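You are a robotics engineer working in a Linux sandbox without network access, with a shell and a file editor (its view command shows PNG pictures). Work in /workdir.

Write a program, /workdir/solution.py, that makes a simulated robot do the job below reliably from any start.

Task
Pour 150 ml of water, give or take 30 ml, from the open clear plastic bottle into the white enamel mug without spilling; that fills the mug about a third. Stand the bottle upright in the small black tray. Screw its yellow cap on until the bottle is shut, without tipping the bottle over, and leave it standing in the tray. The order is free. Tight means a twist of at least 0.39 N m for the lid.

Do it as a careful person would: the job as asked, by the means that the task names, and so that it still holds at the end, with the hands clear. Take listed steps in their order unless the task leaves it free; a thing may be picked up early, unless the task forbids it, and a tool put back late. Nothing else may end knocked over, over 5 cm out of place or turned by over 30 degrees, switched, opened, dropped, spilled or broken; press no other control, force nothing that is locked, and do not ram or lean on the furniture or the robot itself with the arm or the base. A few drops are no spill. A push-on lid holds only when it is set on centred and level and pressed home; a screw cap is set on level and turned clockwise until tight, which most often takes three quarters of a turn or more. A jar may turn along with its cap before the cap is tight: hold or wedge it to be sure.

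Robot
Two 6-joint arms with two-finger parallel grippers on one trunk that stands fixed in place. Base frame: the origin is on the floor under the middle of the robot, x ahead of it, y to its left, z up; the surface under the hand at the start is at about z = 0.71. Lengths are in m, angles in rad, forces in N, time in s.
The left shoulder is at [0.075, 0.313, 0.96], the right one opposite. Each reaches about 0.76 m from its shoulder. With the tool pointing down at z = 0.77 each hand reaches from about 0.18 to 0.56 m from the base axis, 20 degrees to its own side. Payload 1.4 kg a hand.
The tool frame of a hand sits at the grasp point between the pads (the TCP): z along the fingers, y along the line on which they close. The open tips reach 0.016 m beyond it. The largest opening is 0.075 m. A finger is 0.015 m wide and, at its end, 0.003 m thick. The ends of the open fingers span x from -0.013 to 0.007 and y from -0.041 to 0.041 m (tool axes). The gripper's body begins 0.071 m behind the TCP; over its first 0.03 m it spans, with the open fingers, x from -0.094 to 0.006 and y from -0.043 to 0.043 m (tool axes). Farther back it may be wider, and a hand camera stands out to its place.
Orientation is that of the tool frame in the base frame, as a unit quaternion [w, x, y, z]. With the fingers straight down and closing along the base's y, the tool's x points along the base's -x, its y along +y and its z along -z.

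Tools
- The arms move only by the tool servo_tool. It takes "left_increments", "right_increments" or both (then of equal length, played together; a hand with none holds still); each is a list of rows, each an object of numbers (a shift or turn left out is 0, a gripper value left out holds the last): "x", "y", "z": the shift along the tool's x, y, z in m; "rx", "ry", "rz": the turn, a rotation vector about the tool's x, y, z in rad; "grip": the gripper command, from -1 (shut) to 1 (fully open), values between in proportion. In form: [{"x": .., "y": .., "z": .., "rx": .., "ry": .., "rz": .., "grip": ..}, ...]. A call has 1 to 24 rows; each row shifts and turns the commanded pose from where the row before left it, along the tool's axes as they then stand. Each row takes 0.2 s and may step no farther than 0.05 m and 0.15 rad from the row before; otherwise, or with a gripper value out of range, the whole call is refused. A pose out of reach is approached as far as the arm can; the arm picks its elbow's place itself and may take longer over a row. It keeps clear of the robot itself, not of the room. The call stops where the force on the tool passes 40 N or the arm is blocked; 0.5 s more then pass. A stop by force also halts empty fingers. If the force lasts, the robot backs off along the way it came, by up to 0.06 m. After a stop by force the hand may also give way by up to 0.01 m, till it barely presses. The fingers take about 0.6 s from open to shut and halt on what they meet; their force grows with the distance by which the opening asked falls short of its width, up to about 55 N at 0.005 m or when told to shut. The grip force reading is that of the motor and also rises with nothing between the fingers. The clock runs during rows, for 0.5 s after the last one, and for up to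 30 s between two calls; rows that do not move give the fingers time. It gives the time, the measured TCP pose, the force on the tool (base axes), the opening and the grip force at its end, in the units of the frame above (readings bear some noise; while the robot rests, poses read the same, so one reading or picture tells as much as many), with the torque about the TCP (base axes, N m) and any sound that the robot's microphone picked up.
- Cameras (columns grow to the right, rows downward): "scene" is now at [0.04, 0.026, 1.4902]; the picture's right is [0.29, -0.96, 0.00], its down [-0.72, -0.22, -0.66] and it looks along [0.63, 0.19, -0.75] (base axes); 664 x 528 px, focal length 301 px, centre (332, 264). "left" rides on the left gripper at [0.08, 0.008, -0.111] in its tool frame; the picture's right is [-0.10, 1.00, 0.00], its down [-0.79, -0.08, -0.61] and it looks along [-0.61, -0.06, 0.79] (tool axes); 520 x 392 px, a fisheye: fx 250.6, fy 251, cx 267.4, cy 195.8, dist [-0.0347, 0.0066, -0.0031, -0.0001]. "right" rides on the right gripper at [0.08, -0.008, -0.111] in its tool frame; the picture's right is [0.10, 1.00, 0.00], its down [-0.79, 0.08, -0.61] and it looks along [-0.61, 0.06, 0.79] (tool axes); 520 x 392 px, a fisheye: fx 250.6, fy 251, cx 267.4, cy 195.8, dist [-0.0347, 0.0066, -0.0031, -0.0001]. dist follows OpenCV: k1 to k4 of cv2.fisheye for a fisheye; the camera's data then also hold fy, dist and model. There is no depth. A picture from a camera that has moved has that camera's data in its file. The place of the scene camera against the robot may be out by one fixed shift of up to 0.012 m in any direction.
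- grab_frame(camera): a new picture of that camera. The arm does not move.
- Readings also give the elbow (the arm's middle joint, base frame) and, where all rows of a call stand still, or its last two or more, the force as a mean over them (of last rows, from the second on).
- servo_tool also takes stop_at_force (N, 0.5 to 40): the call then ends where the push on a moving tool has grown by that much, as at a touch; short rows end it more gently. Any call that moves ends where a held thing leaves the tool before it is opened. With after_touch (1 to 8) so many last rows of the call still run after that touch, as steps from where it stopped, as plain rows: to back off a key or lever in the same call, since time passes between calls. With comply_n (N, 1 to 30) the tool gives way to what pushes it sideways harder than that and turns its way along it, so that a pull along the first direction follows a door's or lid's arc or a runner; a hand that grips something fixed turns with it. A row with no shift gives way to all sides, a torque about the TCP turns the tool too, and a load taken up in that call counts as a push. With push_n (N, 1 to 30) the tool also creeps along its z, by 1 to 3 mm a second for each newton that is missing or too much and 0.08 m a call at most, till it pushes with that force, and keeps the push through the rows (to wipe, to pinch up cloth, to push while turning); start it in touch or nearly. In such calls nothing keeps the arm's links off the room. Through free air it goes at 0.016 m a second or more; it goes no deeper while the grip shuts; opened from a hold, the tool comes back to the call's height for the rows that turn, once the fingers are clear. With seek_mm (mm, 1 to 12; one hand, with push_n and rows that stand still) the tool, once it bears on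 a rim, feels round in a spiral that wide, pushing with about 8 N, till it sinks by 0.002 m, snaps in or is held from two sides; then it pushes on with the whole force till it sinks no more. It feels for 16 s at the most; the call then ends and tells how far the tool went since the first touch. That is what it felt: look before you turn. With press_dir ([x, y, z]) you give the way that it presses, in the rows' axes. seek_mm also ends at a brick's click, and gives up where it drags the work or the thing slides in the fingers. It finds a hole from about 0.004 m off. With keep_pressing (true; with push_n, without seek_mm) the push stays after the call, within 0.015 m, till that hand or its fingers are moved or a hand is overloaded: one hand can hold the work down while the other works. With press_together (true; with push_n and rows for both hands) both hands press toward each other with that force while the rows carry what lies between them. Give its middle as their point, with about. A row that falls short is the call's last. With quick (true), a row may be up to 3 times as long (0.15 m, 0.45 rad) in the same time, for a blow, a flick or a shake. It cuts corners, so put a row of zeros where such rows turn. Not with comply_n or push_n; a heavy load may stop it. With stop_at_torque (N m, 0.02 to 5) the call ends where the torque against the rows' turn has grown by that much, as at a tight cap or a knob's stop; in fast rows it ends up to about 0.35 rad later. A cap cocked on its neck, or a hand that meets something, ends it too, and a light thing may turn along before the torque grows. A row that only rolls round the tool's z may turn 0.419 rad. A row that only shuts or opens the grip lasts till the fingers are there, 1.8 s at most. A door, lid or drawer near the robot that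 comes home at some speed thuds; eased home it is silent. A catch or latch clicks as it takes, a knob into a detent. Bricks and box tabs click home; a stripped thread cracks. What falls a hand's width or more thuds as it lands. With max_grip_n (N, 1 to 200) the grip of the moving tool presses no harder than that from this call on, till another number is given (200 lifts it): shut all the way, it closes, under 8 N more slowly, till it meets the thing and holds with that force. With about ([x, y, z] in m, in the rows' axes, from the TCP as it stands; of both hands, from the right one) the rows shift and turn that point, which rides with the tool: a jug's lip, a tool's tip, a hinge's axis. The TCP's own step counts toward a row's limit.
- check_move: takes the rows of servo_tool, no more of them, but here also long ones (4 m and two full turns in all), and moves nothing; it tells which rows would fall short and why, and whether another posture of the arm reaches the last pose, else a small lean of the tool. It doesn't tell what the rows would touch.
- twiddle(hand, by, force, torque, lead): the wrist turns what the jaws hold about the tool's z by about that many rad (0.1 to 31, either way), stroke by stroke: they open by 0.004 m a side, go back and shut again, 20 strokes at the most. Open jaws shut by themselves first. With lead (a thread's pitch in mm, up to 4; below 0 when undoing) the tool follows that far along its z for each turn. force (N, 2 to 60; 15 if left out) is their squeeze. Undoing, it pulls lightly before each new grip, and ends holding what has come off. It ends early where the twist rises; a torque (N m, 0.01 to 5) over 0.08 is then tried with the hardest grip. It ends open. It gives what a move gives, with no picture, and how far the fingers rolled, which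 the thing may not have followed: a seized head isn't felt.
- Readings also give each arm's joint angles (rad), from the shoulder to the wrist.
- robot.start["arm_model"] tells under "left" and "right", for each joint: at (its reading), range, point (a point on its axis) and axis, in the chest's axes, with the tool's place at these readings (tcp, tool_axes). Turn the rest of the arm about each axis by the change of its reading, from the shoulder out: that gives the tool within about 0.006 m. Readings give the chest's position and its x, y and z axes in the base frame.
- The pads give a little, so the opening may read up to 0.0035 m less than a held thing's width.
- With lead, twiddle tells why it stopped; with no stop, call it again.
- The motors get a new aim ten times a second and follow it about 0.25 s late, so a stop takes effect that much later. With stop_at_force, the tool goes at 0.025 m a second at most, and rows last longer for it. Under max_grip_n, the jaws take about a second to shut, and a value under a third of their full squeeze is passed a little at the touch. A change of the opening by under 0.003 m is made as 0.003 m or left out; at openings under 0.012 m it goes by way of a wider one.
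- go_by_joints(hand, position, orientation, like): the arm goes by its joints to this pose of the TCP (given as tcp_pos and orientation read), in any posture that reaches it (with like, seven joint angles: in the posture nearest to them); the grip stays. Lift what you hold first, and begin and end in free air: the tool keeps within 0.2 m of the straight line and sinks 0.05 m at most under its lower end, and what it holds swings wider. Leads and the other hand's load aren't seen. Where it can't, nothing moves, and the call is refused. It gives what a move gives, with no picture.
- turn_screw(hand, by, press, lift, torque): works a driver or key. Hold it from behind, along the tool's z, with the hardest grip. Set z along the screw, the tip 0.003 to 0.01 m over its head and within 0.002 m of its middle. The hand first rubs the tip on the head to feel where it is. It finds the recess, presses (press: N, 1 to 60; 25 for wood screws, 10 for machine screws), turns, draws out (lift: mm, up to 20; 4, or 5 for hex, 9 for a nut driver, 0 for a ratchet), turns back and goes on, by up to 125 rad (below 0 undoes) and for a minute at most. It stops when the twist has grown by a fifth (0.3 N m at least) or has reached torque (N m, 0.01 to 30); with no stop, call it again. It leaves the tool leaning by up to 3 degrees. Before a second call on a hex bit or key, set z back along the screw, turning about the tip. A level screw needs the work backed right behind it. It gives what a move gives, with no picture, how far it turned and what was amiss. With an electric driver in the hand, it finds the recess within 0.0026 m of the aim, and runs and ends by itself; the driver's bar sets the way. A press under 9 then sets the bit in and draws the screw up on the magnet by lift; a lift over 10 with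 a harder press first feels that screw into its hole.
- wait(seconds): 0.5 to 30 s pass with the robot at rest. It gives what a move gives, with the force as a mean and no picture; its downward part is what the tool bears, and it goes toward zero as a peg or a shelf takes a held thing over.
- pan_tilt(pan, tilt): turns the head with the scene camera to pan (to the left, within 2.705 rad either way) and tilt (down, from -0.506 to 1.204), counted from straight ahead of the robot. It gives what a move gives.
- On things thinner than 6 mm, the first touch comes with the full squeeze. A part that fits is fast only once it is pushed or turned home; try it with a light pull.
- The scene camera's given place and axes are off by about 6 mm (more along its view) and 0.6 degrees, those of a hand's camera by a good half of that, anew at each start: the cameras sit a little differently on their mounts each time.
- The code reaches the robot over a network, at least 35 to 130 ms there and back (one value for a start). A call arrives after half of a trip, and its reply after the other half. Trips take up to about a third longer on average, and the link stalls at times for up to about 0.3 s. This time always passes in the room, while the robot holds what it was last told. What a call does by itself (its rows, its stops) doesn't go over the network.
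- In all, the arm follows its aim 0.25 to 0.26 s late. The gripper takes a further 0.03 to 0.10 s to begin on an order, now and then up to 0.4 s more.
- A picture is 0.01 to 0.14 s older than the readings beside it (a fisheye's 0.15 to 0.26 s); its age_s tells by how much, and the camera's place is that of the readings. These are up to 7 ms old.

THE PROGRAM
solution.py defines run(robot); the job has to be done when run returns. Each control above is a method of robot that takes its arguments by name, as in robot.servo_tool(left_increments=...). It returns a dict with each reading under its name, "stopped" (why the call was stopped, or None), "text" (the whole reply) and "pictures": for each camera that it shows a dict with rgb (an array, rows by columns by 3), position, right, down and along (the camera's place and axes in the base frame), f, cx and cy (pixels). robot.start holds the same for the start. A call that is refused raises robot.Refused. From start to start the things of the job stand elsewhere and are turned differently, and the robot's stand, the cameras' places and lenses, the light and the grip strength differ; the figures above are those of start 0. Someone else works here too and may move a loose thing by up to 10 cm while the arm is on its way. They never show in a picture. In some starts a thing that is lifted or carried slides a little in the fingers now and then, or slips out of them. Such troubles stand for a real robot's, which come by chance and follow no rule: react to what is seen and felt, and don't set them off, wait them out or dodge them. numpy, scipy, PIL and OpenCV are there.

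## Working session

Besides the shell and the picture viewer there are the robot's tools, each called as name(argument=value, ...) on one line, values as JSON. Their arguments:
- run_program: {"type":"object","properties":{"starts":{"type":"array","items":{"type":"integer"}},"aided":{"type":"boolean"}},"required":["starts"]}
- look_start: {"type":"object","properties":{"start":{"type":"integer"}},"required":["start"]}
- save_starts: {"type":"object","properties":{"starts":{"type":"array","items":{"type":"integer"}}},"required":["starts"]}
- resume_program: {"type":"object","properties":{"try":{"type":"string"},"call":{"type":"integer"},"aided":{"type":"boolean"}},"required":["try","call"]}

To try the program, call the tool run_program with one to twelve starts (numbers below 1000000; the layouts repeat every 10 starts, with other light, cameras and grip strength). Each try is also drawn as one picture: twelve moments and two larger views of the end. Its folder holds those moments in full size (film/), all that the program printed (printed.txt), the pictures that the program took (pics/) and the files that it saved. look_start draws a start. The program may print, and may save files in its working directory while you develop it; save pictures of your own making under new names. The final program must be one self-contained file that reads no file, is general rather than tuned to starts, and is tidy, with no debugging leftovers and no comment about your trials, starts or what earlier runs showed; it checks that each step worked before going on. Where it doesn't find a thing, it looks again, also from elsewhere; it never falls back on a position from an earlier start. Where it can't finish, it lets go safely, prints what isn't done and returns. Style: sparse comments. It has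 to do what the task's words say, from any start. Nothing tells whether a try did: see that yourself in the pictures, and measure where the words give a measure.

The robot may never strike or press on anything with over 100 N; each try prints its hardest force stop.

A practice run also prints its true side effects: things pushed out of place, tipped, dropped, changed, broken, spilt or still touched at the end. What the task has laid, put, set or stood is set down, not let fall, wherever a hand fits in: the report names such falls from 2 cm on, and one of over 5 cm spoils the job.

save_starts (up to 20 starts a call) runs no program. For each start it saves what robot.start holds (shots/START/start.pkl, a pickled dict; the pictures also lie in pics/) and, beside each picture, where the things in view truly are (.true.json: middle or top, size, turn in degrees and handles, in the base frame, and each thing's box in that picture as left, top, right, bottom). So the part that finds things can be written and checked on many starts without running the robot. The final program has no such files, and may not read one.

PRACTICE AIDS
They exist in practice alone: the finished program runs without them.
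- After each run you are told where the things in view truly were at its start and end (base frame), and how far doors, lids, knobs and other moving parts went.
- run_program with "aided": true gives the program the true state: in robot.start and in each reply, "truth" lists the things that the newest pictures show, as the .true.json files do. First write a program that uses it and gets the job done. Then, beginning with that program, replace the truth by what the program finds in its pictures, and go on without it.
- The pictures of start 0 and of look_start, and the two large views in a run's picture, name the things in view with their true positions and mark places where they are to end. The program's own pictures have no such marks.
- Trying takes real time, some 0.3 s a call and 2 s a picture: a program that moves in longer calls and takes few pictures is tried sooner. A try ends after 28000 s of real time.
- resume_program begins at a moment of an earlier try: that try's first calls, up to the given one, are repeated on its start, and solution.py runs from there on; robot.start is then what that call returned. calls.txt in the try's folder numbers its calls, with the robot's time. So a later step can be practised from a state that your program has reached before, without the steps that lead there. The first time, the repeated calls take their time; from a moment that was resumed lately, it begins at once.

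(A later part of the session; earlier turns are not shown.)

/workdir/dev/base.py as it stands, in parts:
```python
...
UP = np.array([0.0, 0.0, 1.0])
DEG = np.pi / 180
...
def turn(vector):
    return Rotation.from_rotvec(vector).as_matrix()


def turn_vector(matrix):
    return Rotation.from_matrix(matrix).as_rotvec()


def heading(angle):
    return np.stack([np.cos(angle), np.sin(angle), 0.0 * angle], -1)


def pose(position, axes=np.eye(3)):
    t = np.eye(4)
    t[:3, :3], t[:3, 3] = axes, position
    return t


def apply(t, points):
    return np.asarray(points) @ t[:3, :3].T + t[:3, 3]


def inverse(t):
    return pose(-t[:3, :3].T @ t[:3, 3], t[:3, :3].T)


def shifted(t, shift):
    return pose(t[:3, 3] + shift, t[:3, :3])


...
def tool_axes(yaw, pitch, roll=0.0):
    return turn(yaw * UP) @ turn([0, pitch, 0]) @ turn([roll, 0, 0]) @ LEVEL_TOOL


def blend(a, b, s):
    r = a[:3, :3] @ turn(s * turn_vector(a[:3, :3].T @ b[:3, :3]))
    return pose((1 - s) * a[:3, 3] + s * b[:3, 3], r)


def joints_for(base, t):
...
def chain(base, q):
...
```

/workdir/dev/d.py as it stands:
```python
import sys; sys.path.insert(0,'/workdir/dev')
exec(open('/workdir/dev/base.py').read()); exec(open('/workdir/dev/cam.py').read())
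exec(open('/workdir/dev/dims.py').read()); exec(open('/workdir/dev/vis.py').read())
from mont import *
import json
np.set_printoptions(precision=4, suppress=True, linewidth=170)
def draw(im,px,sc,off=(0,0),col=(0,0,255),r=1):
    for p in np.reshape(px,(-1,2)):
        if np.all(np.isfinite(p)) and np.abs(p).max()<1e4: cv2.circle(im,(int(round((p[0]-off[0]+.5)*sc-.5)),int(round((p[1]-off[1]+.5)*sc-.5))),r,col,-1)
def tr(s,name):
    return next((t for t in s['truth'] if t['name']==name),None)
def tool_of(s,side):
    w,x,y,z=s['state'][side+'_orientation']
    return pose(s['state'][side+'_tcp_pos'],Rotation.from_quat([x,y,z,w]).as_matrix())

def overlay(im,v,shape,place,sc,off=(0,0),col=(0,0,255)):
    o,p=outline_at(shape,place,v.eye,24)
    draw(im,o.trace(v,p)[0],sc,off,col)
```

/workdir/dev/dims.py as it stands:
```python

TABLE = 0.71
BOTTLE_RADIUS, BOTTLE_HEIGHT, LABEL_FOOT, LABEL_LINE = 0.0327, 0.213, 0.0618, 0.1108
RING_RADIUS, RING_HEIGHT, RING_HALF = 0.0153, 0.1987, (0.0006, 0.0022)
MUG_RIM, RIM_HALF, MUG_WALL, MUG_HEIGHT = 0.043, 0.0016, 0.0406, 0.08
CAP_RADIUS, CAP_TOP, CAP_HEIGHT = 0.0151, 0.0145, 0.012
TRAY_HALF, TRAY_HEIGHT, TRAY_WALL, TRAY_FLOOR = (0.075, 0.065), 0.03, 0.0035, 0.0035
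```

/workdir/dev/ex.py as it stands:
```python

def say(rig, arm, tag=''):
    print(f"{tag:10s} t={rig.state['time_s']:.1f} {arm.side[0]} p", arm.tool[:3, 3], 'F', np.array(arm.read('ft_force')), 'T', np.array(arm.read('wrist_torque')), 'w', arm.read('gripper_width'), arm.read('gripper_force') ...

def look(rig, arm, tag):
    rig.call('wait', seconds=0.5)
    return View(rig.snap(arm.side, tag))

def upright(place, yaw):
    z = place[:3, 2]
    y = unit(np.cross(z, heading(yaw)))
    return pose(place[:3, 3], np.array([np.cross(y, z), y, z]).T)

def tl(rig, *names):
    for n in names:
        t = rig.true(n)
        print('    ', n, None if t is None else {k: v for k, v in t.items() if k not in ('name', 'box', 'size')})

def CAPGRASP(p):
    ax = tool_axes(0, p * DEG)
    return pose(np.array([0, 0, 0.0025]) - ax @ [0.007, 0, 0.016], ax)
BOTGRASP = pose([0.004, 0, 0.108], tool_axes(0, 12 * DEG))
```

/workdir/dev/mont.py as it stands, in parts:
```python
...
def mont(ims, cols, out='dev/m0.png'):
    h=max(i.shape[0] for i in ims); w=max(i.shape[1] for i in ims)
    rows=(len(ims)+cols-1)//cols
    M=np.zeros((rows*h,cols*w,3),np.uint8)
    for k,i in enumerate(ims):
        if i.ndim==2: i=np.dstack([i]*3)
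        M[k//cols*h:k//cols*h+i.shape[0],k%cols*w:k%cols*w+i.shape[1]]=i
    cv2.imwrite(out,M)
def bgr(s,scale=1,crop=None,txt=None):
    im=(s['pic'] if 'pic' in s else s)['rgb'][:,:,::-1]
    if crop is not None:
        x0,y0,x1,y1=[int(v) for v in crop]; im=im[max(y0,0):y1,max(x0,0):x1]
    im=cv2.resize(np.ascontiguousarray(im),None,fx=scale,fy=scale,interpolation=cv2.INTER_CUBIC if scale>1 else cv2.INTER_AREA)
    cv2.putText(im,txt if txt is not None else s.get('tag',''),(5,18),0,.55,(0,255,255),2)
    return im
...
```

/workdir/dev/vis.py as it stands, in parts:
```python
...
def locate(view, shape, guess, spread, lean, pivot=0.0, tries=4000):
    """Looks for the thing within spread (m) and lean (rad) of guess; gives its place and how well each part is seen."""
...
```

```bash
cd /workdir; cat > dev/arm.py <<'EOF'


STIFFNESS = np.array([80.0, 80.0, 80.0, 12.0, 10.0, 10.0])
FRICTION_LAG = np.array([3.0, 9.0, 7.5, 7.0, 7.0, 5.0]) * 1e-3


def jacobian(base, q):
    frames = chain(base, q)
    axes = np.array([UP] + [f[:3, k] for f, k in zip(frames, (1, 1, 1, 2, 0))])
    points = np.array([base] + [f[:3, 3] for f in frames[:5]])
    return np.c_[np.cross(axes, frames[-1][:3, 3] - points), axes].T


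def gap(a, b):
    return np.linalg.norm(a[:3, 3] - b[:3, 3]), np.linalg.norm(turn_vector(a[:3, :3].T @ b[:3, :3]))


class Arm:
    """Commands run ahead of the wanted pose by what the soft joints lose to friction and load."""

    def __init__(self, rig, side):
        self.rig, self.side = rig, side
        shoulder = rig.state['arm_model'][side]['point'][0]
        self.base = np.array(rig.state['chest position']) + [shoulder[0], shoulder[1], 0.0]
        self.aim = self.goal = self.tool
        self.lag, self.bias = np.zeros(6), np.zeros(6)
        self.weight, self.load_point = 0.0, np.zeros(3)

    def read(self, name):
        return self.rig.state[self.side + '_' + name]

    @property
    def tool(self):
        w, x, y, z = self.read('orientation')
        return pose(self.read('tcp_pos'), Rotation.from_quat([x, y, z, w]).as_matrix())

    def joints(self, t):
        return joints_for(self.base, t)[0]

    def bearing(self, p):
        return np.arctan2(p[1] - self.base[1], p[0] - self.base[0])

    def sag(self, q):
        lever = chain(self.base, q)[-1][:3, :3] @ self.load_point
        return jacobian(self.base, q).T @ np.r_[UP, np.cross(lever, UP)] / STIFFNESS

    def strain(self):
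        return self.joints(self.aim) - self.joints(self.tool) - self.lag

    def borne(self):
        sag = self.sag(self.joints(self.tool))
        return sag @ self.strain() / (sag @ sag)

    def move(self, *poses, speed=0.2, rate=0.6, weight=None, track=True, grip=None, **options):
        last = self.tool if track else self.goal
        q = self.joints(last)
        if track:
            self.weight = self.borne() if self.weight else 0.0
            self.bias = self.strain() - self.weight * self.sag(q)
        weight = self.weight if weight is None else weight
        path = []
        for t in poses:
            far, turned = gap(last, t)
            count = int(np.ceil(max(far / speed, turned / rate, abs(weight - self.weight) / 6, 1e-6) / 0.2))
            path += [blend(last, t, (k + 1) / count) for k in range(count)]
            last = t
        rows = []
        for t, load in zip(path, np.linspace(self.weight, weight, len(path) + 1)[1:]):
            step = self.joints(t) - q
            q = q + step
            self.lag = np.clip(self.lag + 5 * step, -FRICTION_LAG, FRICTION_LAG)
            self.bias = self.bias * np.exp(-np.abs(step).max() / 0.3)
            rows += self.rows_to(chain(self.base, q + self.lag + self.bias + load * self.sag(q))[-1])
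        self.goal, self.weight = last, weight
        if grip is not None:
            rows[0]['grip'] = grip
        return self.play(rows, **options)

    def rows_to(self, t):
        far, turned = gap(self.aim, t)
        count, start, rows = int(max(far / 0.049, turned / 0.149)) + 1, self.aim, []
        for k in range(count):
            ahead = blend(start, t, (k + 1) / count)
            step = inverse(self.aim) @ ahead
            rows.append(dict(zip(('x', 'y', 'z', 'rx', 'ry', 'rz'), np.r_[step[:3, 3], turn_vector(step[:3, :3])].tolist())))
            self.aim = ahead
        return rows

    def play(self, rows, **options):
        for i in range(0, len(rows), 24):
            stopped = self.rig.call('servo_tool', **{self.side + '_increments': rows[i:i + 24]}, **options)['stopped']
            if stopped:
                print('STOPPED', self.side, stopped)
                self.aim = self.goal = self.tool
                return stopped

    def settle(self, t, within=0.0015, tries=3):
        for _ in range(tries):
            far, turned = gap(self.tool, t)
            if far + 0.05 * turned < within:
                break
            self.move(t, speed=0.05)

    def jump(self, t):
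        x, y, z, w = Rotation.from_matrix(t[:3, :3]).as_quat()
        self.rig.call('go_by_joints', hand=self.side, position=t[:3, 3].tolist(), orientation=[w, x, y, z])
        self.aim = self.goal = t
        self.lag = np.clip(self.joints(t) - self.joints(self.tool), -FRICTION_LAG, FRICTION_LAG)

    def grip(self, value, **options):
        return self.play([{'grip': value}], **options)
EOF
cat > dev/rig0.py <<'EOF'

import pickle, json
np.set_printoptions(precision=4, suppress=True, linewidth=170)

class Rig:
    def __init__(self, robot):
        self.robot, self.state = robot, dict(robot.start)
        if 'arm_model' not in self.state:
            self.state['arm_model'] = {s: {'point': [[0.0601, y, 0]]} for s, y in (('left', 0.2999), ('right', -0.3001))}
        self.left, self.right = Arm(self, 'left'), Arm(self, 'right')
        self.shots, self.log = [], []

    def call(self, name, **args):
        r = getattr(self.robot, name)(**args)
        self.state.update(r)
        for line in r['text'].split('\n'):
            if line and not line.startswith(('left_', 'right_', 'chest', 'head', 'time_s')): print('   TEXT', line[:200])
        if name == 'servo_tool':
            a = self.left if 'left_increments' in args else self.right
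            self.log.append((a.side, r['time_s'], a.aim, a.tool, a.goal, a.lag.copy(), a.weight, a.load_point, a.read('ft_force'), a.read('wrist_torque')))
        return r

    def snap(self, camera, tag=''):
        r = self.robot.grab_frame(camera=camera)
        p = r['pictures'][camera]
        self.shots.append(dict(tag=tag, camera=camera, pic=p, truth=r.get('truth'), state={k: v for k, v in self.state.items() if k not in ('pictures', 'truth', 'text', 'arm_model')}))
        if r.get('truth'): self.state['truth'] = r['truth']
        return p

    def dump(self):
        pickle.dump(self.shots, open('shots.pkl', 'wb'))
        pickle.dump(self.log, open('log.pkl', 'wb'))
        pickle.dump({a.side: {k: v for k, v in a.__dict__.items() if k != 'rig'} for a in (self.left, self.right)}, open('arms.pkl', 'wb'))

    def true(self, name):
        return next((t for t in self.state['truth'] if t['name'] == name), None)
EOF
python3 - <<'EOF'
s=open('/workdir/dev/ex.py').read()
s=s.replace("""arm.tool[:3, 3], 'F',""","""arm.tool[:3, 3], 'err', ((arm.tool[:3, 3] - arm.goal[:3, 3]) * 1000).round(1), (turn_vector(arm.tool[:3, :3] @ arm.goal[:3, :3].T) / DEG).round(1), f'W {arm.borne():.2f}', 'F',""")
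s+='''
def take(rig, R, b, az):
    B = pose(b)
    for back, up, spread in ((0.15, 0.05, 0.04), (0.07, 0.01, 0.015)):
        G = upright(B, az) @ BOTGRASP
        if back == 0.15: R.move(shifted(G, -back * heading(az) + 0.15 * UP))
        R.move(shifted(G, -back * heading(az) + up * UP)); say(rig, R, 'look')
        B, sup = locate(look(rig, R, 'bottle'), bottle_outline, B, spread, 0.05 if back > .1 else 0.02, 0.13)
        print('bottle', B[:3, 3], B[:3, 2], sup)
    G = upright(B, az) @ BOTGRASP
    R.move(shifted(G, -0.045 * heading(az))); say(rig, R, 'pre'); R.settle(R.goal); say(rig, R, 'pre')
    R.move(G, speed=0.06); say(rig, R, 'at'); R.settle(G); say(rig, R, 'at')
    look(rig, R, 'at')
    R.grip(-1, max_grip_n=30); say(rig, R, 'gripped')
    look(rig, R, 'held'); rig.snap('scene', 'held'); tl(rig, 'water bottle')
    return upright(B, az)
'''
open('/workdir/dev/ex.py','w').write(s)
EOF
cat > dev/e5.py <<'EOF'

def run(robot):
    rig = Rig(robot)
    L, R = rig.left, rig.right
    at = lambda n: np.array(rig.true(n)['centre']) * [1, 1, 0] + TABLE * UP
    b, c, tray = at('water bottle'), at('lid'), at('small tray')
    try:
        R.jump(pose([0.33, -0.40, 1.02], tool_axes(0, 50 * DEG)))
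        L.jump(pose([0.33, 0.40, 1.02], tool_axes(0, 50 * DEG)))
        rig.call('pan_tilt', pan=0.05, tilt=0.9)
        rig.snap('scene', 'all')
        az = R.bearing(b)
        B = take(rig, R, b, az)
        inhand = inverse(R.tool) @ B
        R.load_point = apply(inhand, 0.07 * UP)
        G = R.tool
        R.move(G, weight=3.5); say(rig, R, 'tension')
        R.move(shifted(G, 0.05 * UP), speed=0.1, track=False); say(rig, R, 'lifted')
        v = look(rig, R, 'lifted'); say(rig, R, 'lifted'); tl(rig, 'water bottle')
        for dz in (0.1, 0.05, 0.1, 0.05, 0.1):
            R.move(shifted(G, dz * UP), speed=0.1); say(rig, R, 'bob')
        v = look(rig, R, 'lifted'); tl(rig, 'water bottle')
        az2 = R.bearing(tray) + 0.3
        Bt = pose(tray + B[:3, 3] - b + TRAY_FLOOR * UP, turn((az2 - az) * UP) @ B[:3, :3])
        for dz in (0.1, 0.05, 0.1, 0.05, 0.1):
            R.move(shifted(Bt, dz * UP) @ inverse(inhand), speed=0.1); say(rig, R, 'bob')
        look(rig, R, 'over'); tl(rig, 'water bottle')
        R.move(shifted(Bt, 0.012 * UP) @ inverse(inhand), speed=0.05); say(rig, R, 'near')
        look(rig, R, 'near'); tl(rig, 'water bottle')
        R.move(Bt @ inverse(inhand), speed=0.02, weight=1.5); say(rig, R, 'down')
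        look(rig, R, 'down'); tl(rig, 'water bottle')
        R.move(pose(R.tool[:3, 3], R.goal[:3, :3]), weight=0); say(rig, R, 'rest')
        look(rig, R, 'rest'); tl(rig, 'water bottle')
        R.grip(1); say(rig, R, 'open')
        v = look(rig, R, 'open'); tl(rig, 'water bottle')
        B, sup = locate(v, label_outline, R.tool @ inhand, 0.008, 0.04, 0.09)
        print('bottle', B[:3, 3], B[:3, 2], sup)
        R.settle(upright(B, az2) @ BOTGRASP); say(rig, R, 'again')
        R.grip(-1, max_grip_n=30); say(rig, R, 'gripped')
        look(rig, R, 'stood'); tl(rig, 'water bottle')
        az = L.bearing(c) + 0.0
        C = pose(c)
        for back, spread in ((0.12, 0.03), (0.04, 0.012)):
            G = upright(pose(C[:3, 3]), az) @ CAPGRASP(50)
            T = G @ pose([0, 0, -back])
            if back == 0.12: L.move(shifted(T, 0.1 * UP), grip=0.4)
            L.move(T); say(rig, L, 'look')
            C, sup = locate(look(rig, L, 'cap'), cap_outline, pose(C[:3, 3]), spread, 0.02, 0.006)
            print('cap', C[:3, 3], C[:3, 2], sup)
        G = upright(pose(C[:3, 3]), az) @ CAPGRASP(50)
        L.move(shifted(G, 0.004 * UP), speed=0.04); say(rig, L, 'at'); L.settle(G); say(rig, L, 'at')
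        C, sup = locate(look(rig, L, 'at'), cap_outline, pose(C[:3, 3]), .005, 0.02, 0.006)
        print('cap', C[:3, 3], C[:3, 2], sup)
        L.grip(-1, max_grip_n=30); say(rig, L, 'gripped')
        look(rig, L, 'held'); tl(rig, 'lid')
        L.move(shifted(L.tool, 0.08 * UP), speed=0.1); say(rig, L, 'lifted')
        look(rig, L, 'lifted'); tl(rig, 'lid')
        az = L.bearing(tray) + 0.3
        T = pose(tray + 0.245 * UP, turn(az * UP)) @ CAPGRASP(50)
        L.move(shifted(T, -0.12 * heading(az) + 0.02 * UP)); say(rig, L, 'above')
        look(rig, L, 'above'); tl(rig, 'lid', 'water bottle')
        L.move(T); say(rig, L, 'above')
        look(rig, L, 'above'); tl(rig, 'lid', 'water bottle')
        rig.snap('scene', 'above'); rig.snap('right', 'above')
        rig.call('wait', seconds=0.5)
    finally:
        rig.dump()
EOF
cat > dev/mk.sh <<'EOF'
cd /workdir; cat dev/base.py dev/dims.py dev/cam.py dev/vis.py dev/arm.py dev/rig0.py dev/ex.py dev/$1.py > solution.py
EOF
sh dev/mk.sh e5; python3 -c "import ast;ast.parse(open('solution.py').read())"
```

```text
(no output)
```

run_program(starts=[0], aided=true)

```text
start 0: the program ran to its end; ended at 81 s after 85 calls; force stops 0; side effects: water bottle is still touched; water bottle/cap is still touched; picture: runs/009_start0/film.png
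truly, at the start (base frame, m): water bottle middle [0.539, 0.193, 0.816], turned -158.0 degrees; enamel mug middle [0.624, -0.088, 0.75], turned -89.0 degrees; small tray middle [0.489, -0.07, 0.725], turned 99.0 degrees; scrap scale tare button middle [0.429, -0.32, 0.729], slid to -0.0 (shut 0.0, open 0.002); scrap scale middle [0.515, -0.265, 0.719], turned -90.0 degrees; finished copper bundle middle [0.5, -0.46, 0.737], turned -105.0 degrees; copper bin middle [0.52, -0.455, 0.752], turned -90.0 degrees; finished copper bundle middle [0.585, -0.45, 0.737], turned -80.0 degrees; copper wire ball middle [0.421, 0.487, 0.728], turned -62.0 degrees; plain winding frame middle [0.5, 0.581, 0.791], turned -53.0 degrees; plastic bin middle [0.52, -0.625, 0.752], turned -90.0 degrees; nearly stripped stator middle [0.533, 0.606, 0.791], turned -53.0 degrees; pliers handle middle [0.769, -0.212, 0.721], turned to 0.0 degrees (shut 0.0, open 32.0); copper wire middle [0.557, 0.544, 0.771]; terminal winding frame middle [0.566, 0.631, 0.792], turned -53.0 degrees; lid middle [0.62, 0.03, 0.716], turned -90.0 degrees
truly, at the end (base frame, m): water bottle middle [0.513, -0.076, 0.822], turned -158.0 degrees; enamel mug middle [0.624, -0.088, 0.75], turned -89.0 degrees; small tray middle [0.513, -0.078, 0.725], turned 96.0 degrees; lid middle [0.451, -0.064, 0.979], turned -91.0 degrees; scrap scale middle [0.515, -0.265, 0.719], turned -90.0 degrees; scrap scale tare button middle [0.429, -0.32, 0.729], slid to -0.0 (shut 0.0, open 0.002); pliers handle middle [0.769, -0.212, 0.721], turned to 0.0 degrees (shut 0.0, open 32.0); combination pliers middle [0.815, -0.222, 0.72], turned -138.0 degrees; copper bin middle [0.52, -0.455, 0.752], turned -90.0 degrees; spring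 clip middle [0.813, 0.158, 0.726], turned -60.0 degrees
truly, parts that move: scrap scale tare button slides from 0 (shut) to 2 (open) mm: -0 at the start, -0 to -0 on the way, -0 at the end; pliers handle turns from 0 (shut) to 32 (open) degrees: 0 at the start, 0 to 0 on the way, 0 at the end
ps so far: 1
cap [0.624  0.0272 0.7085] [0.0126 0.0026 0.9999] [0.8495 0.9372 1.    ]
   TEXT left joints allow a turn about the tool's z of: [2.094, -2.094]
   TEXT stops so far: 1
at         t=65.3 l p [0.6187 0.0303 0.7313] err [-0.9  1.  -0.4] [-0.1  0.3 -0.2] W -0.02 F [-12.1   5.6   2.6] T [-0.03 -0.07  0.04] w 0.053 0.1 None 
   TEXT left joints allow a turn about the tool's z of: [2.094, -2.094]
   TEXT stops so far: 1
   TEXT left joints allow a turn about the tool's z of: [2.094, -2.094]
   TEXT stops so far: 1
at         t=67.0 l p [0.6197 0.0294 0.7274] err [ 0.1  0.1 -0.3] [-0.3  0.1 -0.1] W -0.14 F [ 3.9 -2.3 -1.3] T [ 0.04 -0.01  0.04] w 0.053 0.0 None 
   TEXT stops so far: 1
cap [0.6262 0.0289 0.7087] [0.0033 0.0057 1.    ] [0.6237 0.9116 0.901 ]
   TEXT left joints allow a turn about the tool's z of: [2.094, -2.094]
   TEXT stops so far: 1
gripped    t=70.0 l p [0.6184 0.0289 0.726 ] err [-1.2 -0.4 -1.7] [-0.3  0.4 -0.1] W 0.03 F [ 1.6 -1.1 -0.3] T [ 0.01 -0.03  0.01] w 0.0308 26.1 None 
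   TEXT stops so far: 1
     lid {'centre': [0.619, 0.027, 0.717], 'yaw': -90.0, 'tilt': 0, 'foot_top_z': [0.71, 0.723]}
   TEXT left joints allow a turn about the tool's z of: [2.094, -2.094]
   TEXT stops so far: 1
lifted     t=72.5 l p [0.6156 0.0316 0.7984] err [-2.8  2.7 -7.6] [0.2 1.1 0.1] W 0.80 F [ 3.6 -1.8 -3.1] T [-0.01 -0.08  0.01] w 0.0308 25.6 None 
   TEXT stops so far: 1
     lid {'centre': [0.615, 0.029, 0.788], 'yaw': -90.0, 'tilt': 1, 'foot_top_z': [0.781, 0.795]}
   TEXT left joints allow a turn about the tool's z of: [2.443, -1.745]
   TEXT stops so far: 1
above      t=75.7 l p [ 0.3736 -0.0174  0.9899] err [-0.9  2.6 -4.4] [ 0.4  0.7 -0. ] W 0.75 F [ 1.6  0.9 -2.4] T [-0.11  0.03 -0.12] w 0.0308 25.7 None 
   TEXT stops so far: 1
     lid {'centre': [0.374, -0.02, 0.981], 'yaw': -88.0, 'tilt': 1, 'foot_top_z': [0.974, 0.987]}
     water bottle {'centre': [0.496, -0.054, 0.821], 'yaw': -153.0, 'tilt': 1, 'foot_top_z': [0.714, 0.928]}
   TEXT left joints allow a turn about the tool's z of: [2.269, -1.745]
   TEXT stops so far: 1
above      t=78.7 l p [ 0.4533 -0.059   0.9876] err [-31.2   9.   13.3] [ 2.2  3.9 -2.4] W 5.69 F [-12.8   8.6   4. ] T [ 0.01  0.01 -0.13] w 0.0306 25.8 None 
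   TEXT stops so far: 1
     lid {'centre': [0.45, -0.064, 0.979], 'yaw': -91.0, 'tilt': 4, 'foot_top_z': [0.971, 0.987]}
     water bottle {'centre': [0.513, -0.076, 0.822], 'yaw': -158.0, 'tilt': 5, 'foot_top_z': [0.712, 0.931]}
   TEXT stops so far: 1
```

```bash
cd /workdir; head -52 runs/009_start0/printed.txt | cut -c1-190; tail -2 runs/009_start0/calls.txt
```

```text
   TEXT right joints allow a turn about the tool's z of: [1.92, -1.92]
   TEXT right joints allow a turn about the tool's z of: [2.094, -1.92]
look       t=8.1 r p [0.4377 0.0887 0.8677] err [ 0.5  0.4 -0.3] [-0.2  0.3  0.1] W 0.59 F [0.2 0.3 2.1] T [-0.04  0.15 -0.05] w 0.075 0.1 None 
bottle [0.5351 0.2056 0.7257] [-0.003  -0.0466  0.9989] [0.7311 0.7607 1.    ]
   TEXT right joints allow a turn about the tool's z of: [1.92, -2.094]
look       t=10.6 r p [0.4902 0.1534 0.8477] err [1.4 0.1 4. ] [ 0.1 -0.3 -0.2] W 0.22 F [-4.8 -5.4  3.5] T [ 0.03 -0.1   0.  ] w 0.075 0.0 None 
bottle [0.5339 0.2081 0.7233] [-0.0106 -0.0543  0.9985] [0.7177 0.7592 0.9723]
   TEXT right joints allow a turn about the tool's z of: [1.92, -2.094]
pre        t=12.8 r p [0.504  0.1719 0.831 ] err [-0.2 -0.9 -0.3] [-0.2 -0.   0.1] W 0.14 F [-3.6 -5.1  3. ] T [ 0.01 -0.11  0.02] w 0.075 0.1 None 
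pre        t=12.8 r p [0.504  0.1719 0.831 ] err [-0.2 -0.9 -0.3] [-0.2 -0.   0.1] W 0.14 F [-3.6 -5.1  3. ] T [ 0.01 -0.11  0.02] w 0.075 0.1 None 
   TEXT right joints allow a turn about the tool's z of: [1.92, -2.094]
at         t=14.1 r p [0.5362 0.2047 0.8332] err [ 0.6 -0.4  1.9] [ 0.1 -0.2 -0.2] W -0.09 F [-5.4 -6.4  3.6] T [-0.05 -0.07  0.04] w 0.075 0.0 None 
   TEXT right joints allow a turn about the tool's z of: [1.92, -2.094]
   TEXT right joints allow a turn about the tool's z of: [1.92, -2.094]
   TEXT right joints allow a turn about the tool's z of: [1.92, -2.094]
at         t=16.4 r p [0.5337 0.2062 0.8292] err [-1.9  1.1 -2.1] [-0.2  0.   0.3] W 0.13 F [ 5.5  4.3 -4.8] T [ 0.03 -0.03  0.03] w 0.075 0.0 None 
   TEXT right joints allow a turn about the tool's z of: [1.92, -2.094]
gripped    t=18.9 r p [0.5352 0.2048 0.8291] err [-0.4 -0.3 -2.2] [-0.4 -0.1  0.2] W 0.12 F [4.7 4.7 0.1] T [ 0.05  0.   -0.15] w 0.0597 27.0 None 
     water bottle {'centre': [0.537, 0.194, 0.817], 'yaw': -157.0, 'tilt': 1, 'foot_top_z': [0.71, 0.924]}
   TEXT right joints allow a turn about the tool's z of: [1.92, -2.094]
tension    t=21.2 r p [0.5358 0.205  0.8313] err [0.6 0.3 2.3] [ 0.1 -0.1  0.1] W 3.59 F [ 1.4  0.9 -2.9] T [ 0.07 -0.09  0.  ] w 0.0597 26.9 None 
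   TEXT right joints allow a turn about the tool's z of: [1.92, -2.094]
lifted     t=22.3 r p [0.5326 0.2037 0.8639] err [ -2.6  -1.  -15.1] [-1.3  1.2  0.3] W 4.53 F [ 4.   4.  -8.4] T [ 0.1  -0.13 -0.02] w 0.0597 26.3 None 
lifted     t=23.4 r p [0.5326 0.2036 0.8636] err [ -2.6  -1.1 -15.4] [-1.3  1.3  0.2] W 4.61 F [ 3.9  3.4 -6.3] T [ 0.05 -0.07 -0.02] w 0.0597 26.4 None 
     water bottle {'centre': [0.533, 0.193, 0.849], 'yaw': -157.0, 'tilt': 2, 'foot_top_z': [0.741, 0.957]}
   TEXT right joints allow a turn about the tool's z of: [1.92, -2.094]
   TEXT stops so far: 1
   TEXT stopped in row 4 (right hand): the arm was blocked; the commanded pose is now the measured one
STOPPED right stopped in row 4 (right hand): the arm was blocked; the commanded pose is now the measured one
bob        t=25.3 r p [0.5273 0.1941 0.8894] err [0. 0. 0.] [0. 0. 0.] W 0.02 F [ 1.4  1.  -1.4] T [ 0.07 -0.07  0.02] w 0.0597 25.7 stopped in row 4 (right hand): the arm was blocked; the c
   TEXT right joints allow a turn about the tool's z of: [1.92, -1.92]
   TEXT stops so far: 1
bob        t=26.1 r p [0.5306 0.2014 0.8494] err [ -4.6  -3.3 -29.6] [-2.7  2.3 -0.1] W 1.84 F [-2.6 -3.4 -0.8] T [0.   0.14 0.05] w 0.0597 26.2 None 
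   TEXT right joints allow a turn about the tool's z of: [1.92, -2.094]
   TEXT stops so far: 1
bob        t=27.4 r p [0.5344 0.204  0.9309] err [-0.8 -0.7  1.9] [ 0.8 -0.7  0.2] W 0.59 F [ 7.4  7.1 -9. ] T [ 0.12 -0.16 -0.01] w 0.0597 26.5 None 
   TEXT right joints allow a turn about the tool's z of: [1.92, -2.094]
   TEXT stops so far: 1
bob        t=28.6 r p [0.5354 0.2054 0.8746] err [ 0.2  0.7 -4.4] [-0.6  0.6 -0.1] W 1.45 F [-5.5 -6.2 -2.2] T [-0.04  0.11  0.11] w 0.0597 26.8 None 
   TEXT right joints allow a turn about the tool's z of: [1.92, -1.92]
   TEXT stops so far: 1
bob        t=29.8 r p [0.5362 0.2046 0.935 ] err [ 1.  -0.1  6. ] [ 1.2 -0.9 -0. ] W 0.19 F [ 3.   3.5 -6.1] T [ 0.15 -0.11 -0.03] w 0.0597 26.5 None 
   TEXT stops so far: 1
     water bottle {'centre': [0.535, 0.197, 0.92], 'yaw': -157.0, 'tilt': 1, 'foot_top_z': [0.812, 1.027]}
   TEXT right joints allow a turn about the tool's z of: [1.92, -1.92]
   TEXT stops so far: 1
bob        t=34.2 r p [ 0.479  -0.0602  0.9043] err [ -6.2  -1.9 -28.2] [ 1.7  2.4 -0.8] W -3.64 F [ 4.2  2.5 -7.2] T [ 0.02  0.08 -0.09] w 0.0597 26.2 None 
   TEXT right joints allow a turn about the tool's z of: [2.094, -1.92]
   TEXT stops so far: 1
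bob        t=35.2 r p [ 0.4838 -0.0563  0.8682] err [ -1.4   2.  -14.3] [-0.3  2.2  0.2] W -2.65 F [-2.9 -1.9 -0.2] T [-0.02  0.14 -0.12] w 0.0597 27.0 None 
   TEXT right joints allow a turn about the tool's z of: [2.094, -1.92]
   TEXT stops so far: 1
84 79.9 s grab_frame
85 80.9 s wait
```

```bash
cd /workdir; grep -v TEXT runs/009_start0/printed.txt | sed -n 25,52p | cut -c1-190; python3 dev/mont.py 9 | tr '\n' ';'; python3 - <<'EOF'
exec(open('dev/d.py').read())
S=load(9)
mont([bgr(S[-4],1.3),bgr(S[-3],1.3),bgr(S[-1],1.3),bgr(S[-2],3,(270,190,497,360)),bgr(load(7)[-2],3,(270,190,497,360))],3)
EOF
```

```text
bob        t=37.5 r p [ 0.4805 -0.0584  0.856 ] err [ -4.7  -0.1 -26.5] [-0.7  4.  -0.3] W -2.27 F [-4.3 -2.1  0.8] T [ 0.    0.18 -0.05] w 0.0597 26.6 None 
bob        t=38.9 r p [ 0.4797 -0.0604  0.9134] err [ -5.5  -2.1 -19.1] [ 0.4  1.9 -0.3] W -3.77 F [ 3.7  3.6 -8.4] T [ 0.05 -0.14 -0.08] w 0.0597 26.5 None 
     water bottle {'centre': [0.478, -0.066, 0.904], 'yaw': -158.0, 'tilt': 3, 'foot_top_z': [0.795, 1.012]}
near       t=41.9 r p [ 0.4852 -0.0508  0.8294] err [  0.    7.5 -15.1] [0.9 1.4 0.2] W -4.51 F [-2.  -2.6  2.7] T [-0.1   0.03  0.02] w 0.0597 26.8 None 
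     water bottle {'centre': [0.485, -0.059, 0.821], 'yaw': -157.0, 'tilt': 2, 'foot_top_z': [0.713, 0.93]}
down       t=44.8 r p [ 0.4918 -0.0546  0.8506] err [ 6.6  3.7 18.1] [ 2.  -3.3 -0.3] W -1.40 F [ 3.1  0.9 -7.9] T [-0.01  0.11 -0.02] w 0.0597 26.6 None 
     water bottle {'centre': [0.49, -0.06, 0.84], 'yaw': -157.0, 'tilt': 4, 'foot_top_z': [0.731, 0.949]}
rest       t=46.8 r p [ 0.4929 -0.0541  0.8494] err [ 1.2  0.5 -1.1] [ 1.2 -0.8 -0. ] W -2.04 F [-0.9  0.2 -8.3] T [ 0.01 -0.15 -0.04] w 0.0597 26.5 None 
     water bottle {'centre': [0.492, -0.06, 0.84], 'yaw': -157.0, 'tilt': 2, 'foot_top_z': [0.732, 0.947]}
open       t=48.9 r p [ 0.5021 -0.0493  0.8782] err [10.4  5.3 27.7] [ 3.  -5.7  0. ] W -4.78 F [-0.1 -0.5 -3.3] T [-0.05  0.15 -0.03] w 0.0746 0.0 None 
     water bottle {'centre': [0.494, -0.053, 0.82], 'yaw': -154.0, 'tilt': 0, 'foot_top_z': [0.714, 0.927]}
bottle [ 0.4958 -0.043   0.7731] [-0.0728 -0.1499  0.986 ] [0.0969 0.461 ]
again      t=52.7 r p [ 0.4906 -0.0549  0.8811] err [-0.1  1.5  0.9] [ 0.7 -0.4  0. ] W -7.17 F [ 2.3  0.6 -4.2] T [ 0.02 -0.05  0.02] w 0.0746 0.1 None 
gripped    t=54.6 r p [ 0.4903 -0.0549  0.8824] err [-0.4  1.5  2.2] [ 0.5 -0.5  0.3] W -6.88 F [-0.6  0.4 -0.6] T [ 0.1  -0.06 -0.11] w 0.0474 27.1 None 
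     water bottle {'centre': [0.495, -0.053, 0.821], 'yaw': -154.0, 'tilt': 1, 'foot_top_z': [0.714, 0.928]}
look       t=60.2 l p [0.5455 0.0664 0.8195] err [-0.6  0.8 -1.7] [-0.   0.5  0.1] W 0.53 F [-1.2  1.8  2.8] T [ 0.03  0.1  -0.08] w 0.053 0.1 None 
cap [0.6243 0.0253 0.7066] [0.0025 0.0051 1.    ] [0.8917 0.9956 1.    ]
look       t=62.5 l p [0.5961 0.0413 0.7575] err [-0.6  2.7  1. ] [-0.  -0.2  0.4] W -0.49 F [-2.3  2.6  0.7] T [-0.09  0.02  0.  ] w 0.053 0.1 None 
cap [0.624  0.0272 0.7085] [0.0126 0.0026 0.9999] [0.8495 0.9372 1.    ]
at         t=65.3 l p [0.6187 0.0303 0.7313] err [-0.9  1.  -0.4] [-0.1  0.3 -0.2] W -0.02 F [-12.1   5.6   2.6] T [-0.03 -0.07  0.04] w 0.053 0.1 None 
at         t=67.0 l p [0.6197 0.0294 0.7274] err [ 0.1  0.1 -0.3] [-0.3  0.1 -0.1] W -0.14 F [ 3.9 -2.3 -1.3] T [ 0.04 -0.01  0.04] w 0.053 0.0 None 
cap [0.6262 0.0289 0.7087] [0.0033 0.0057 1.    ] [0.6237 0.9116 0.901 ]
gripped    t=70.0 l p [0.6184 0.0289 0.726 ] err [-1.2 -0.4 -1.7] [-0.3  0.4 -0.1] W 0.03 F [ 1.6 -1.1 -0.3] T [ 0.01 -0.03  0.01] w 0.0308 26.1 None 
     lid {'centre': [0.619, 0.027, 0.717], 'yaw': -90.0, 'tilt': 0, 'foot_top_z': [0.71, 0.723]}
lifted     t=72.5 l p [0.6156 0.0316 0.7984] err [-2.8  2.7 -7.6] [0.2 1.1 0.1] W 0.80 F [ 3.6 -1.8 -3.1] T [-0.01 -0.08  0.01] w 0.0308 25.6 None 
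     lid {'centre': [0.615, 0.029, 0.788], 'yaw': -90.0, 'tilt': 1, 'foot_top_z': [0.781, 0.795]}
above      t=75.7 l p [ 0.3736 -0.0174  0.9899] err [-0.9  2.6 -4.4] [ 0.4  0.7 -0. ] W 0.75 F [ 1.6  0.9 -2.4] T [-0.11  0.03 -0.12] w 0.0308 25.7 None 
     lid {'centre': [0.374, -0.02, 0.981], 'yaw': -88.0, 'tilt': 1, 'foot_top_z': [0.974, 0.987]}
0 scene all;1 right bottle;2 right bottle;3 right at;4 right held;5 scene held;6 right lifted;7 right lifted;8 right over;9 right near;10 right down;11 right rest;12 right open;13 right stood;14 left cap;15 left cap;16 left at;17 left held;18 left lifted;19 left above;20 left above;21 scene above;22 right above;
```

View /workdir/dev/m0.png

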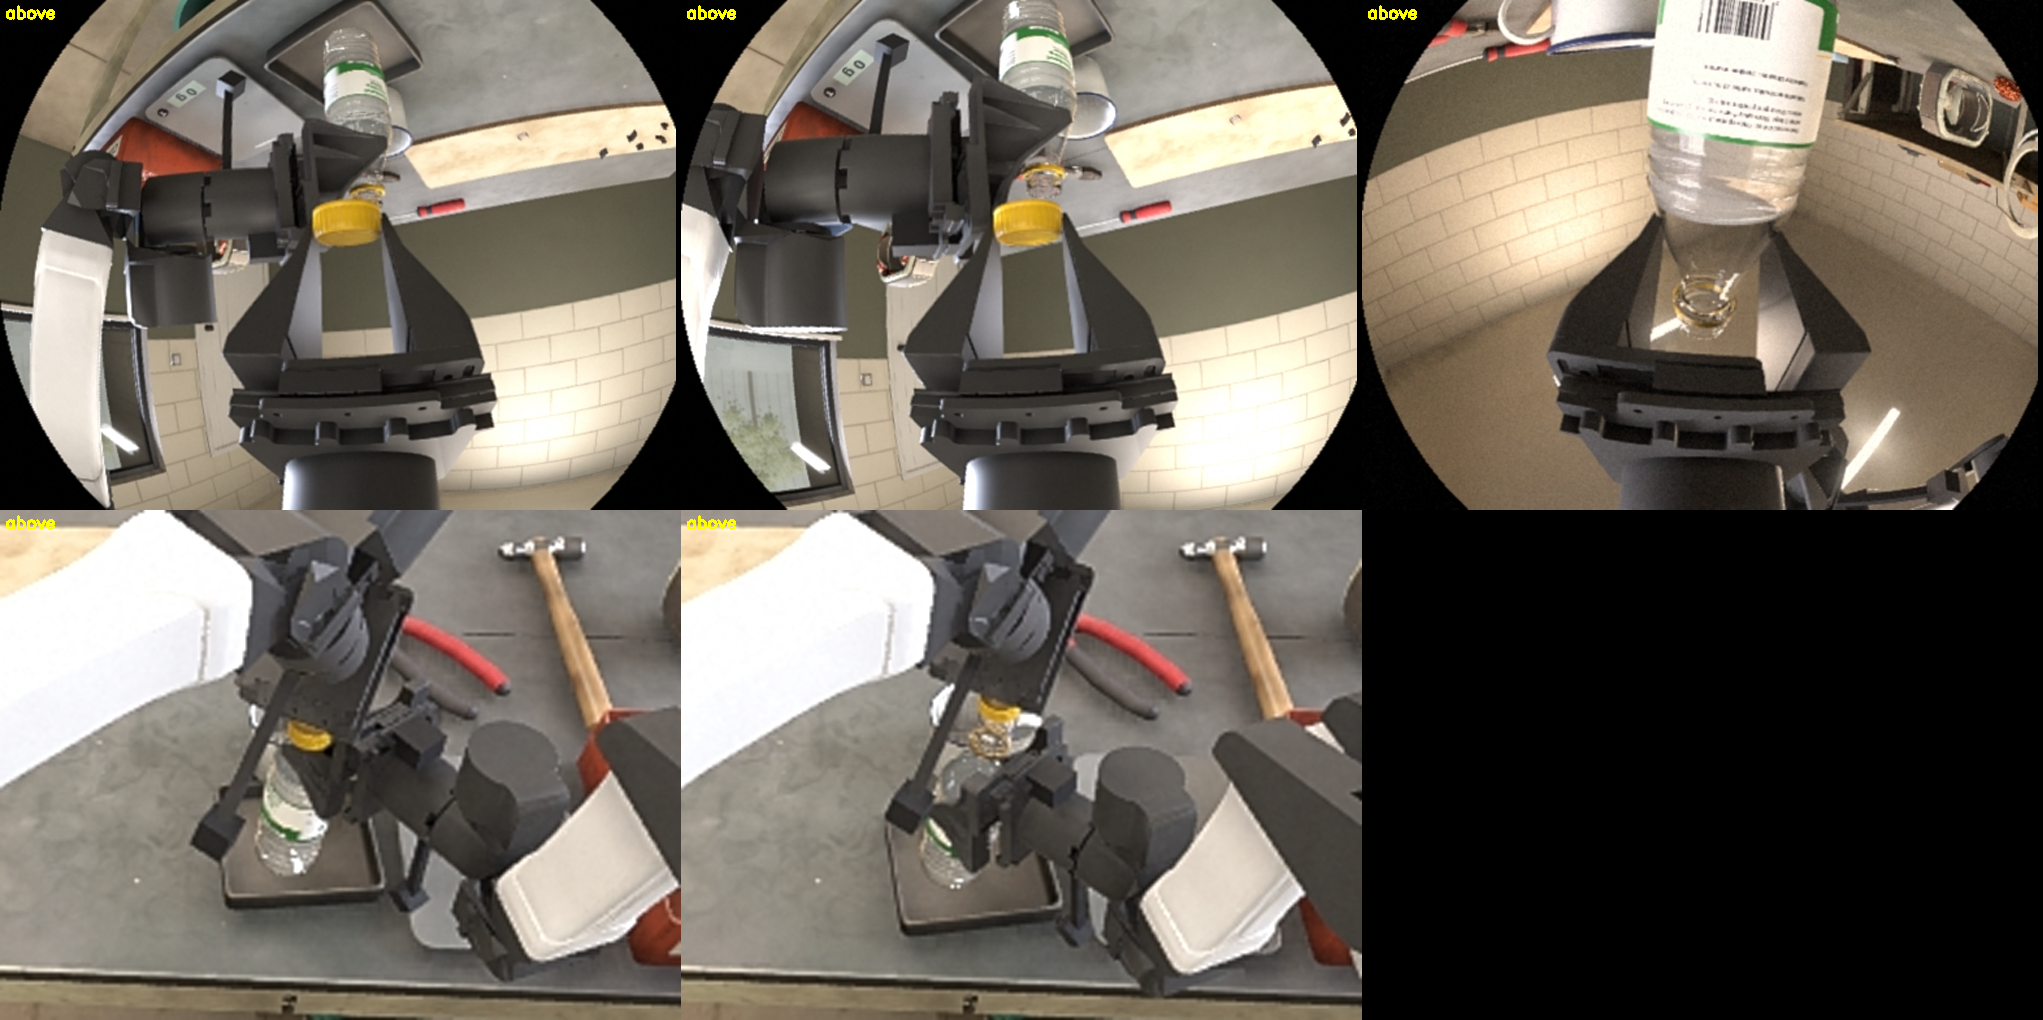

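```bash
cd /workdir; cat > dev/q.py <<'EOF'
exec(open('dev/d.py').read()); exec(open('dev/arm.py').read())
np.set_printoptions(precision=1, suppress=True, linewidth=200, floatmode='fixed')
for side,t,aim,tool,goal,lag,W,lp,F,T in pickle.load(open(sys.argv[1],'rb')):
    if not eval(sys.argv[2]): continue
    base=np.array([.06,.3 if side=='left' else -.3,.96])
    q=joints_for(base,tool)[0]; qa,m=joints_for(base,aim)
    lever=tool[:3,:3]@lp; u=jacobian(base,q).T@np.r_[UP,np.cross(lever,UP)]
    print(side[0],f'{t:5.1f} W{W:.1f}',(aim[:3,3]-tool[:3,3])*1000,f'{gap(aim,tool)[1]/DEG:.1f}deg m{m:.3f}','dq',(qa-q)*1000,'lag',lag*1000,'lever',u*100)
EOF
python3 dev/q.py runs/009_start0/log.pkl "t<27"
```

```text
r   6.9 W0.0 [-0.5  3.1  0.1] 0.8deg m0.088 dq [ 3.6  7.1 -4.5 -8.4  5.1 -7.2] lag [ 3.0  9.0 -7.5 -7.0  7.0 -5.0] lever [  0.0 -52.2 -43.1 -22.6   0.0   0.0]
r   8.1 W0.0 [-3.0 -1.6 -5.5] 0.4deg m0.051 dq [  4.4  10.0  14.4 -22.0  -6.5  -5.9] lag [ 3.0  9.0  7.5 -7.0 -2.3 -5.0] lever [  0.0 -52.2 -36.5 -22.5   0.0   0.0]
r  10.6 W0.0 [-1.9  0.7 -7.9] 0.7deg m0.061 dq [ 3.8 15.8 -3.0 -2.0 -4.5  6.2] lag [ 3.0  9.0 -7.5  7.0 -7.0  5.0] lever [  0.0 -60.5 -39.6 -22.9  -0.0   0.1]
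r  12.8 W0.0 [-1.3  1.4 -6.5] 0.6deg m0.065 dq [ 4.3 15.4 -8.7  1.4 -7.5  8.1] lag [ 3.0  9.0 -7.5  7.0 -7.0  5.0] lever [  0.0 -62.8 -40.3 -23.0  -0.0   0.1]
r  14.1 W0.0 [-0.8  0.5 -7.2] 0.8deg m0.069 dq [ 2.1 14.5 -9.9  7.5 -4.4  5.8] lag [ 1.3  9.0 -7.5  7.0 -7.0  5.0] lever [  0.0 -67.4 -43.2 -23.0  -0.0   0.1]
r  14.9 W0.0 [-2.3  1.3 -8.3] 0.7deg m0.069 dq [ 2.2 16.9 -6.8 -0.5  5.3  4.6] lag [ 3.0  9.0 -7.5  7.0  6.9  3.4] lever [  0.0 -67.4 -43.2 -23.0   0.0   0.1]
r  15.7 W0.0 [-0.6 -3.1 -9.7] 0.7deg m0.071 dq [ -1.6  13.3   7.3 -10.3  -4.7   4.2] lag [-3.0  9.0  7.5 -7.0 -7.0  5.0] lever [  0.0 -67.3 -43.1 -23.0  -0.0   0.1]
r  16.4 W0.0 [-1.6  1.4  2.4] 0.5deg m0.070 dq [ 1.8 -6.5  2.6  3.4  6.1 -2.8] lag [ 3.0 -7.9  3.1  7.0  7.0 -4.8] lever [  0.0 -67.3 -43.1 -23.0  -0.0   0.1]
r  18.9 W0.0 [-3.1  2.8  2.5] 0.7deg m0.070 dq [ 4.4 -6.8  2.7  3.8  7.1  0.5] lag [ 3.0 -7.9  3.1  7.0  7.0 -4.8] lever [  0.0 -67.3 -43.1 -23.0  -0.0   0.1]
r  21.2 W3.5 [ 4.3 11.3 44.1] 6.5deg m0.068 dq [  4.5 -33.3 -15.0 -63.6   8.2   1.0] lag [ 3.0 -7.9  3.1  7.0  7.0 -4.8] lever [  0.0 -67.2 -43.0 -22.8   0.0   0.2]
r  22.3 W3.5 [ 5.9 10.2 60.6] 8.2deg m0.071 dq [  2.8 -56.5 -11.0 -75.0   4.5  -0.1] lag [ 3.0 -9.0  7.5  7.0  7.0 -4.8] lever [  0.0 -66.8 -43.7 -22.4   0.0   0.2]
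r  25.3 W4.6 [ 16.5  15.6 108.4] 16.1deg m0.066 dq [  -0.6  -71.3  -50.9 -159.5   -4.7   -1.9] lag [-2.3 -9.0 -7.5  7.0 -4.8 -5.0] lever [  0.0 -65.4 -43.8 -21.2   0.0   0.2]
r  26.1 W0.0 [ 1.9  4.4 21.4] 3.2deg m0.073 dq [  1.4 -22.5   5.2 -37.9   3.4   0.4] lag [ 3.0  9.0 -0.0 -7.0 -3.4 -3.6] lever [  0.0 -66.4 -43.1 -22.0  -0.0   0.2]
```

```bash
cd /workdir; python3 - <<'EOF'
s=open('dev/arm.py').read()
s=s.replace("""                self.aim = self.goal = self.tool
                return stopped""","""                q = self.joints(self.tool)
                self.goal, self.bias = self.tool, np.zeros(6)
                self.lag = np.clip(-self.weight * self.sag(q), -FRICTION_LAG, FRICTION_LAG)
                self.aim = chain(self.base, q + self.lag + self.weight * self.sag(q))[-1]
                return stopped""")
open('dev/arm.py','w').write(s)
s=open('dev/rig0.py').read()
s=s.replace("'head', 'time_s')","'head', 'time_s', 'left joints', 'right joints', 'stops so')")
open('dev/rig0.py','w').write(s)
EOF
cat > dev/e7.py <<'EOF'

def run(robot):
    rig = Rig(robot)
    L, R = rig.left, rig.right
    at = lambda n: np.array(rig.true(n)['centre']) * [1, 1, 0] + TABLE * UP
    b, c, tray = at('water bottle'), at('lid'), at('small tray')
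    try:
        R.jump(pose([0.33, -0.40, 1.02], tool_axes(0, 50 * DEG)))
        L.jump(pose([0.33, 0.40, 1.02], tool_axes(0, 50 * DEG)))
        az = R.bearing(b)
        B = take(rig, R, b, az)
        inhand = inverse(R.tool) @ B
        R.load_point = apply(inhand, 0.07 * UP)
        G = R.tool
        R.move(G, weight=4.2); say(rig, R, 'tension')
        R.move(shifted(G, 0.06 * UP), speed=0.03, track=False); say(rig, R, 'lifted')
        for dx, speeds in ((0, (0.03, 0.05, 0.07)), (-0.12, (0.05, 0.1)), (-0.24, (0.1, 0.15))):
            G2 = shifted(G, dx * heading(az))
            R.move(shifted(G2, 0.1 * UP), speed=0.03); say(rig, R, 'shift')
            for sp in speeds:
                for dz in (0.14, 0.09):
                    R.move(shifted(G2, dz * UP), speed=sp); say(rig, R, f'bob{sp}')
        R.move(shifted(G, 0.1 * UP), speed=0.1); say(rig, R, 'back')
        R.move(shifted(G, 0.14 * UP), speed=0.03); say(rig, R, 'up')
        for i in range(3):
            R.play([{'x': 0.0}] * 6); say(rig, R, 'zero')
        R.move(shifted(G, 0.2 * UP), speed=0.1); say(rig, R, 'fast')
        R.move(shifted(G, 0.15 * UP), speed=0.03); say(rig, R, 'down')
        R.move(shifted(G, 0.2 * UP), speed=0.03); say(rig, R, 'up')
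    finally:
        rig.dump()
EOF
sh dev/mk.sh e7
```

```text
(no output)
```

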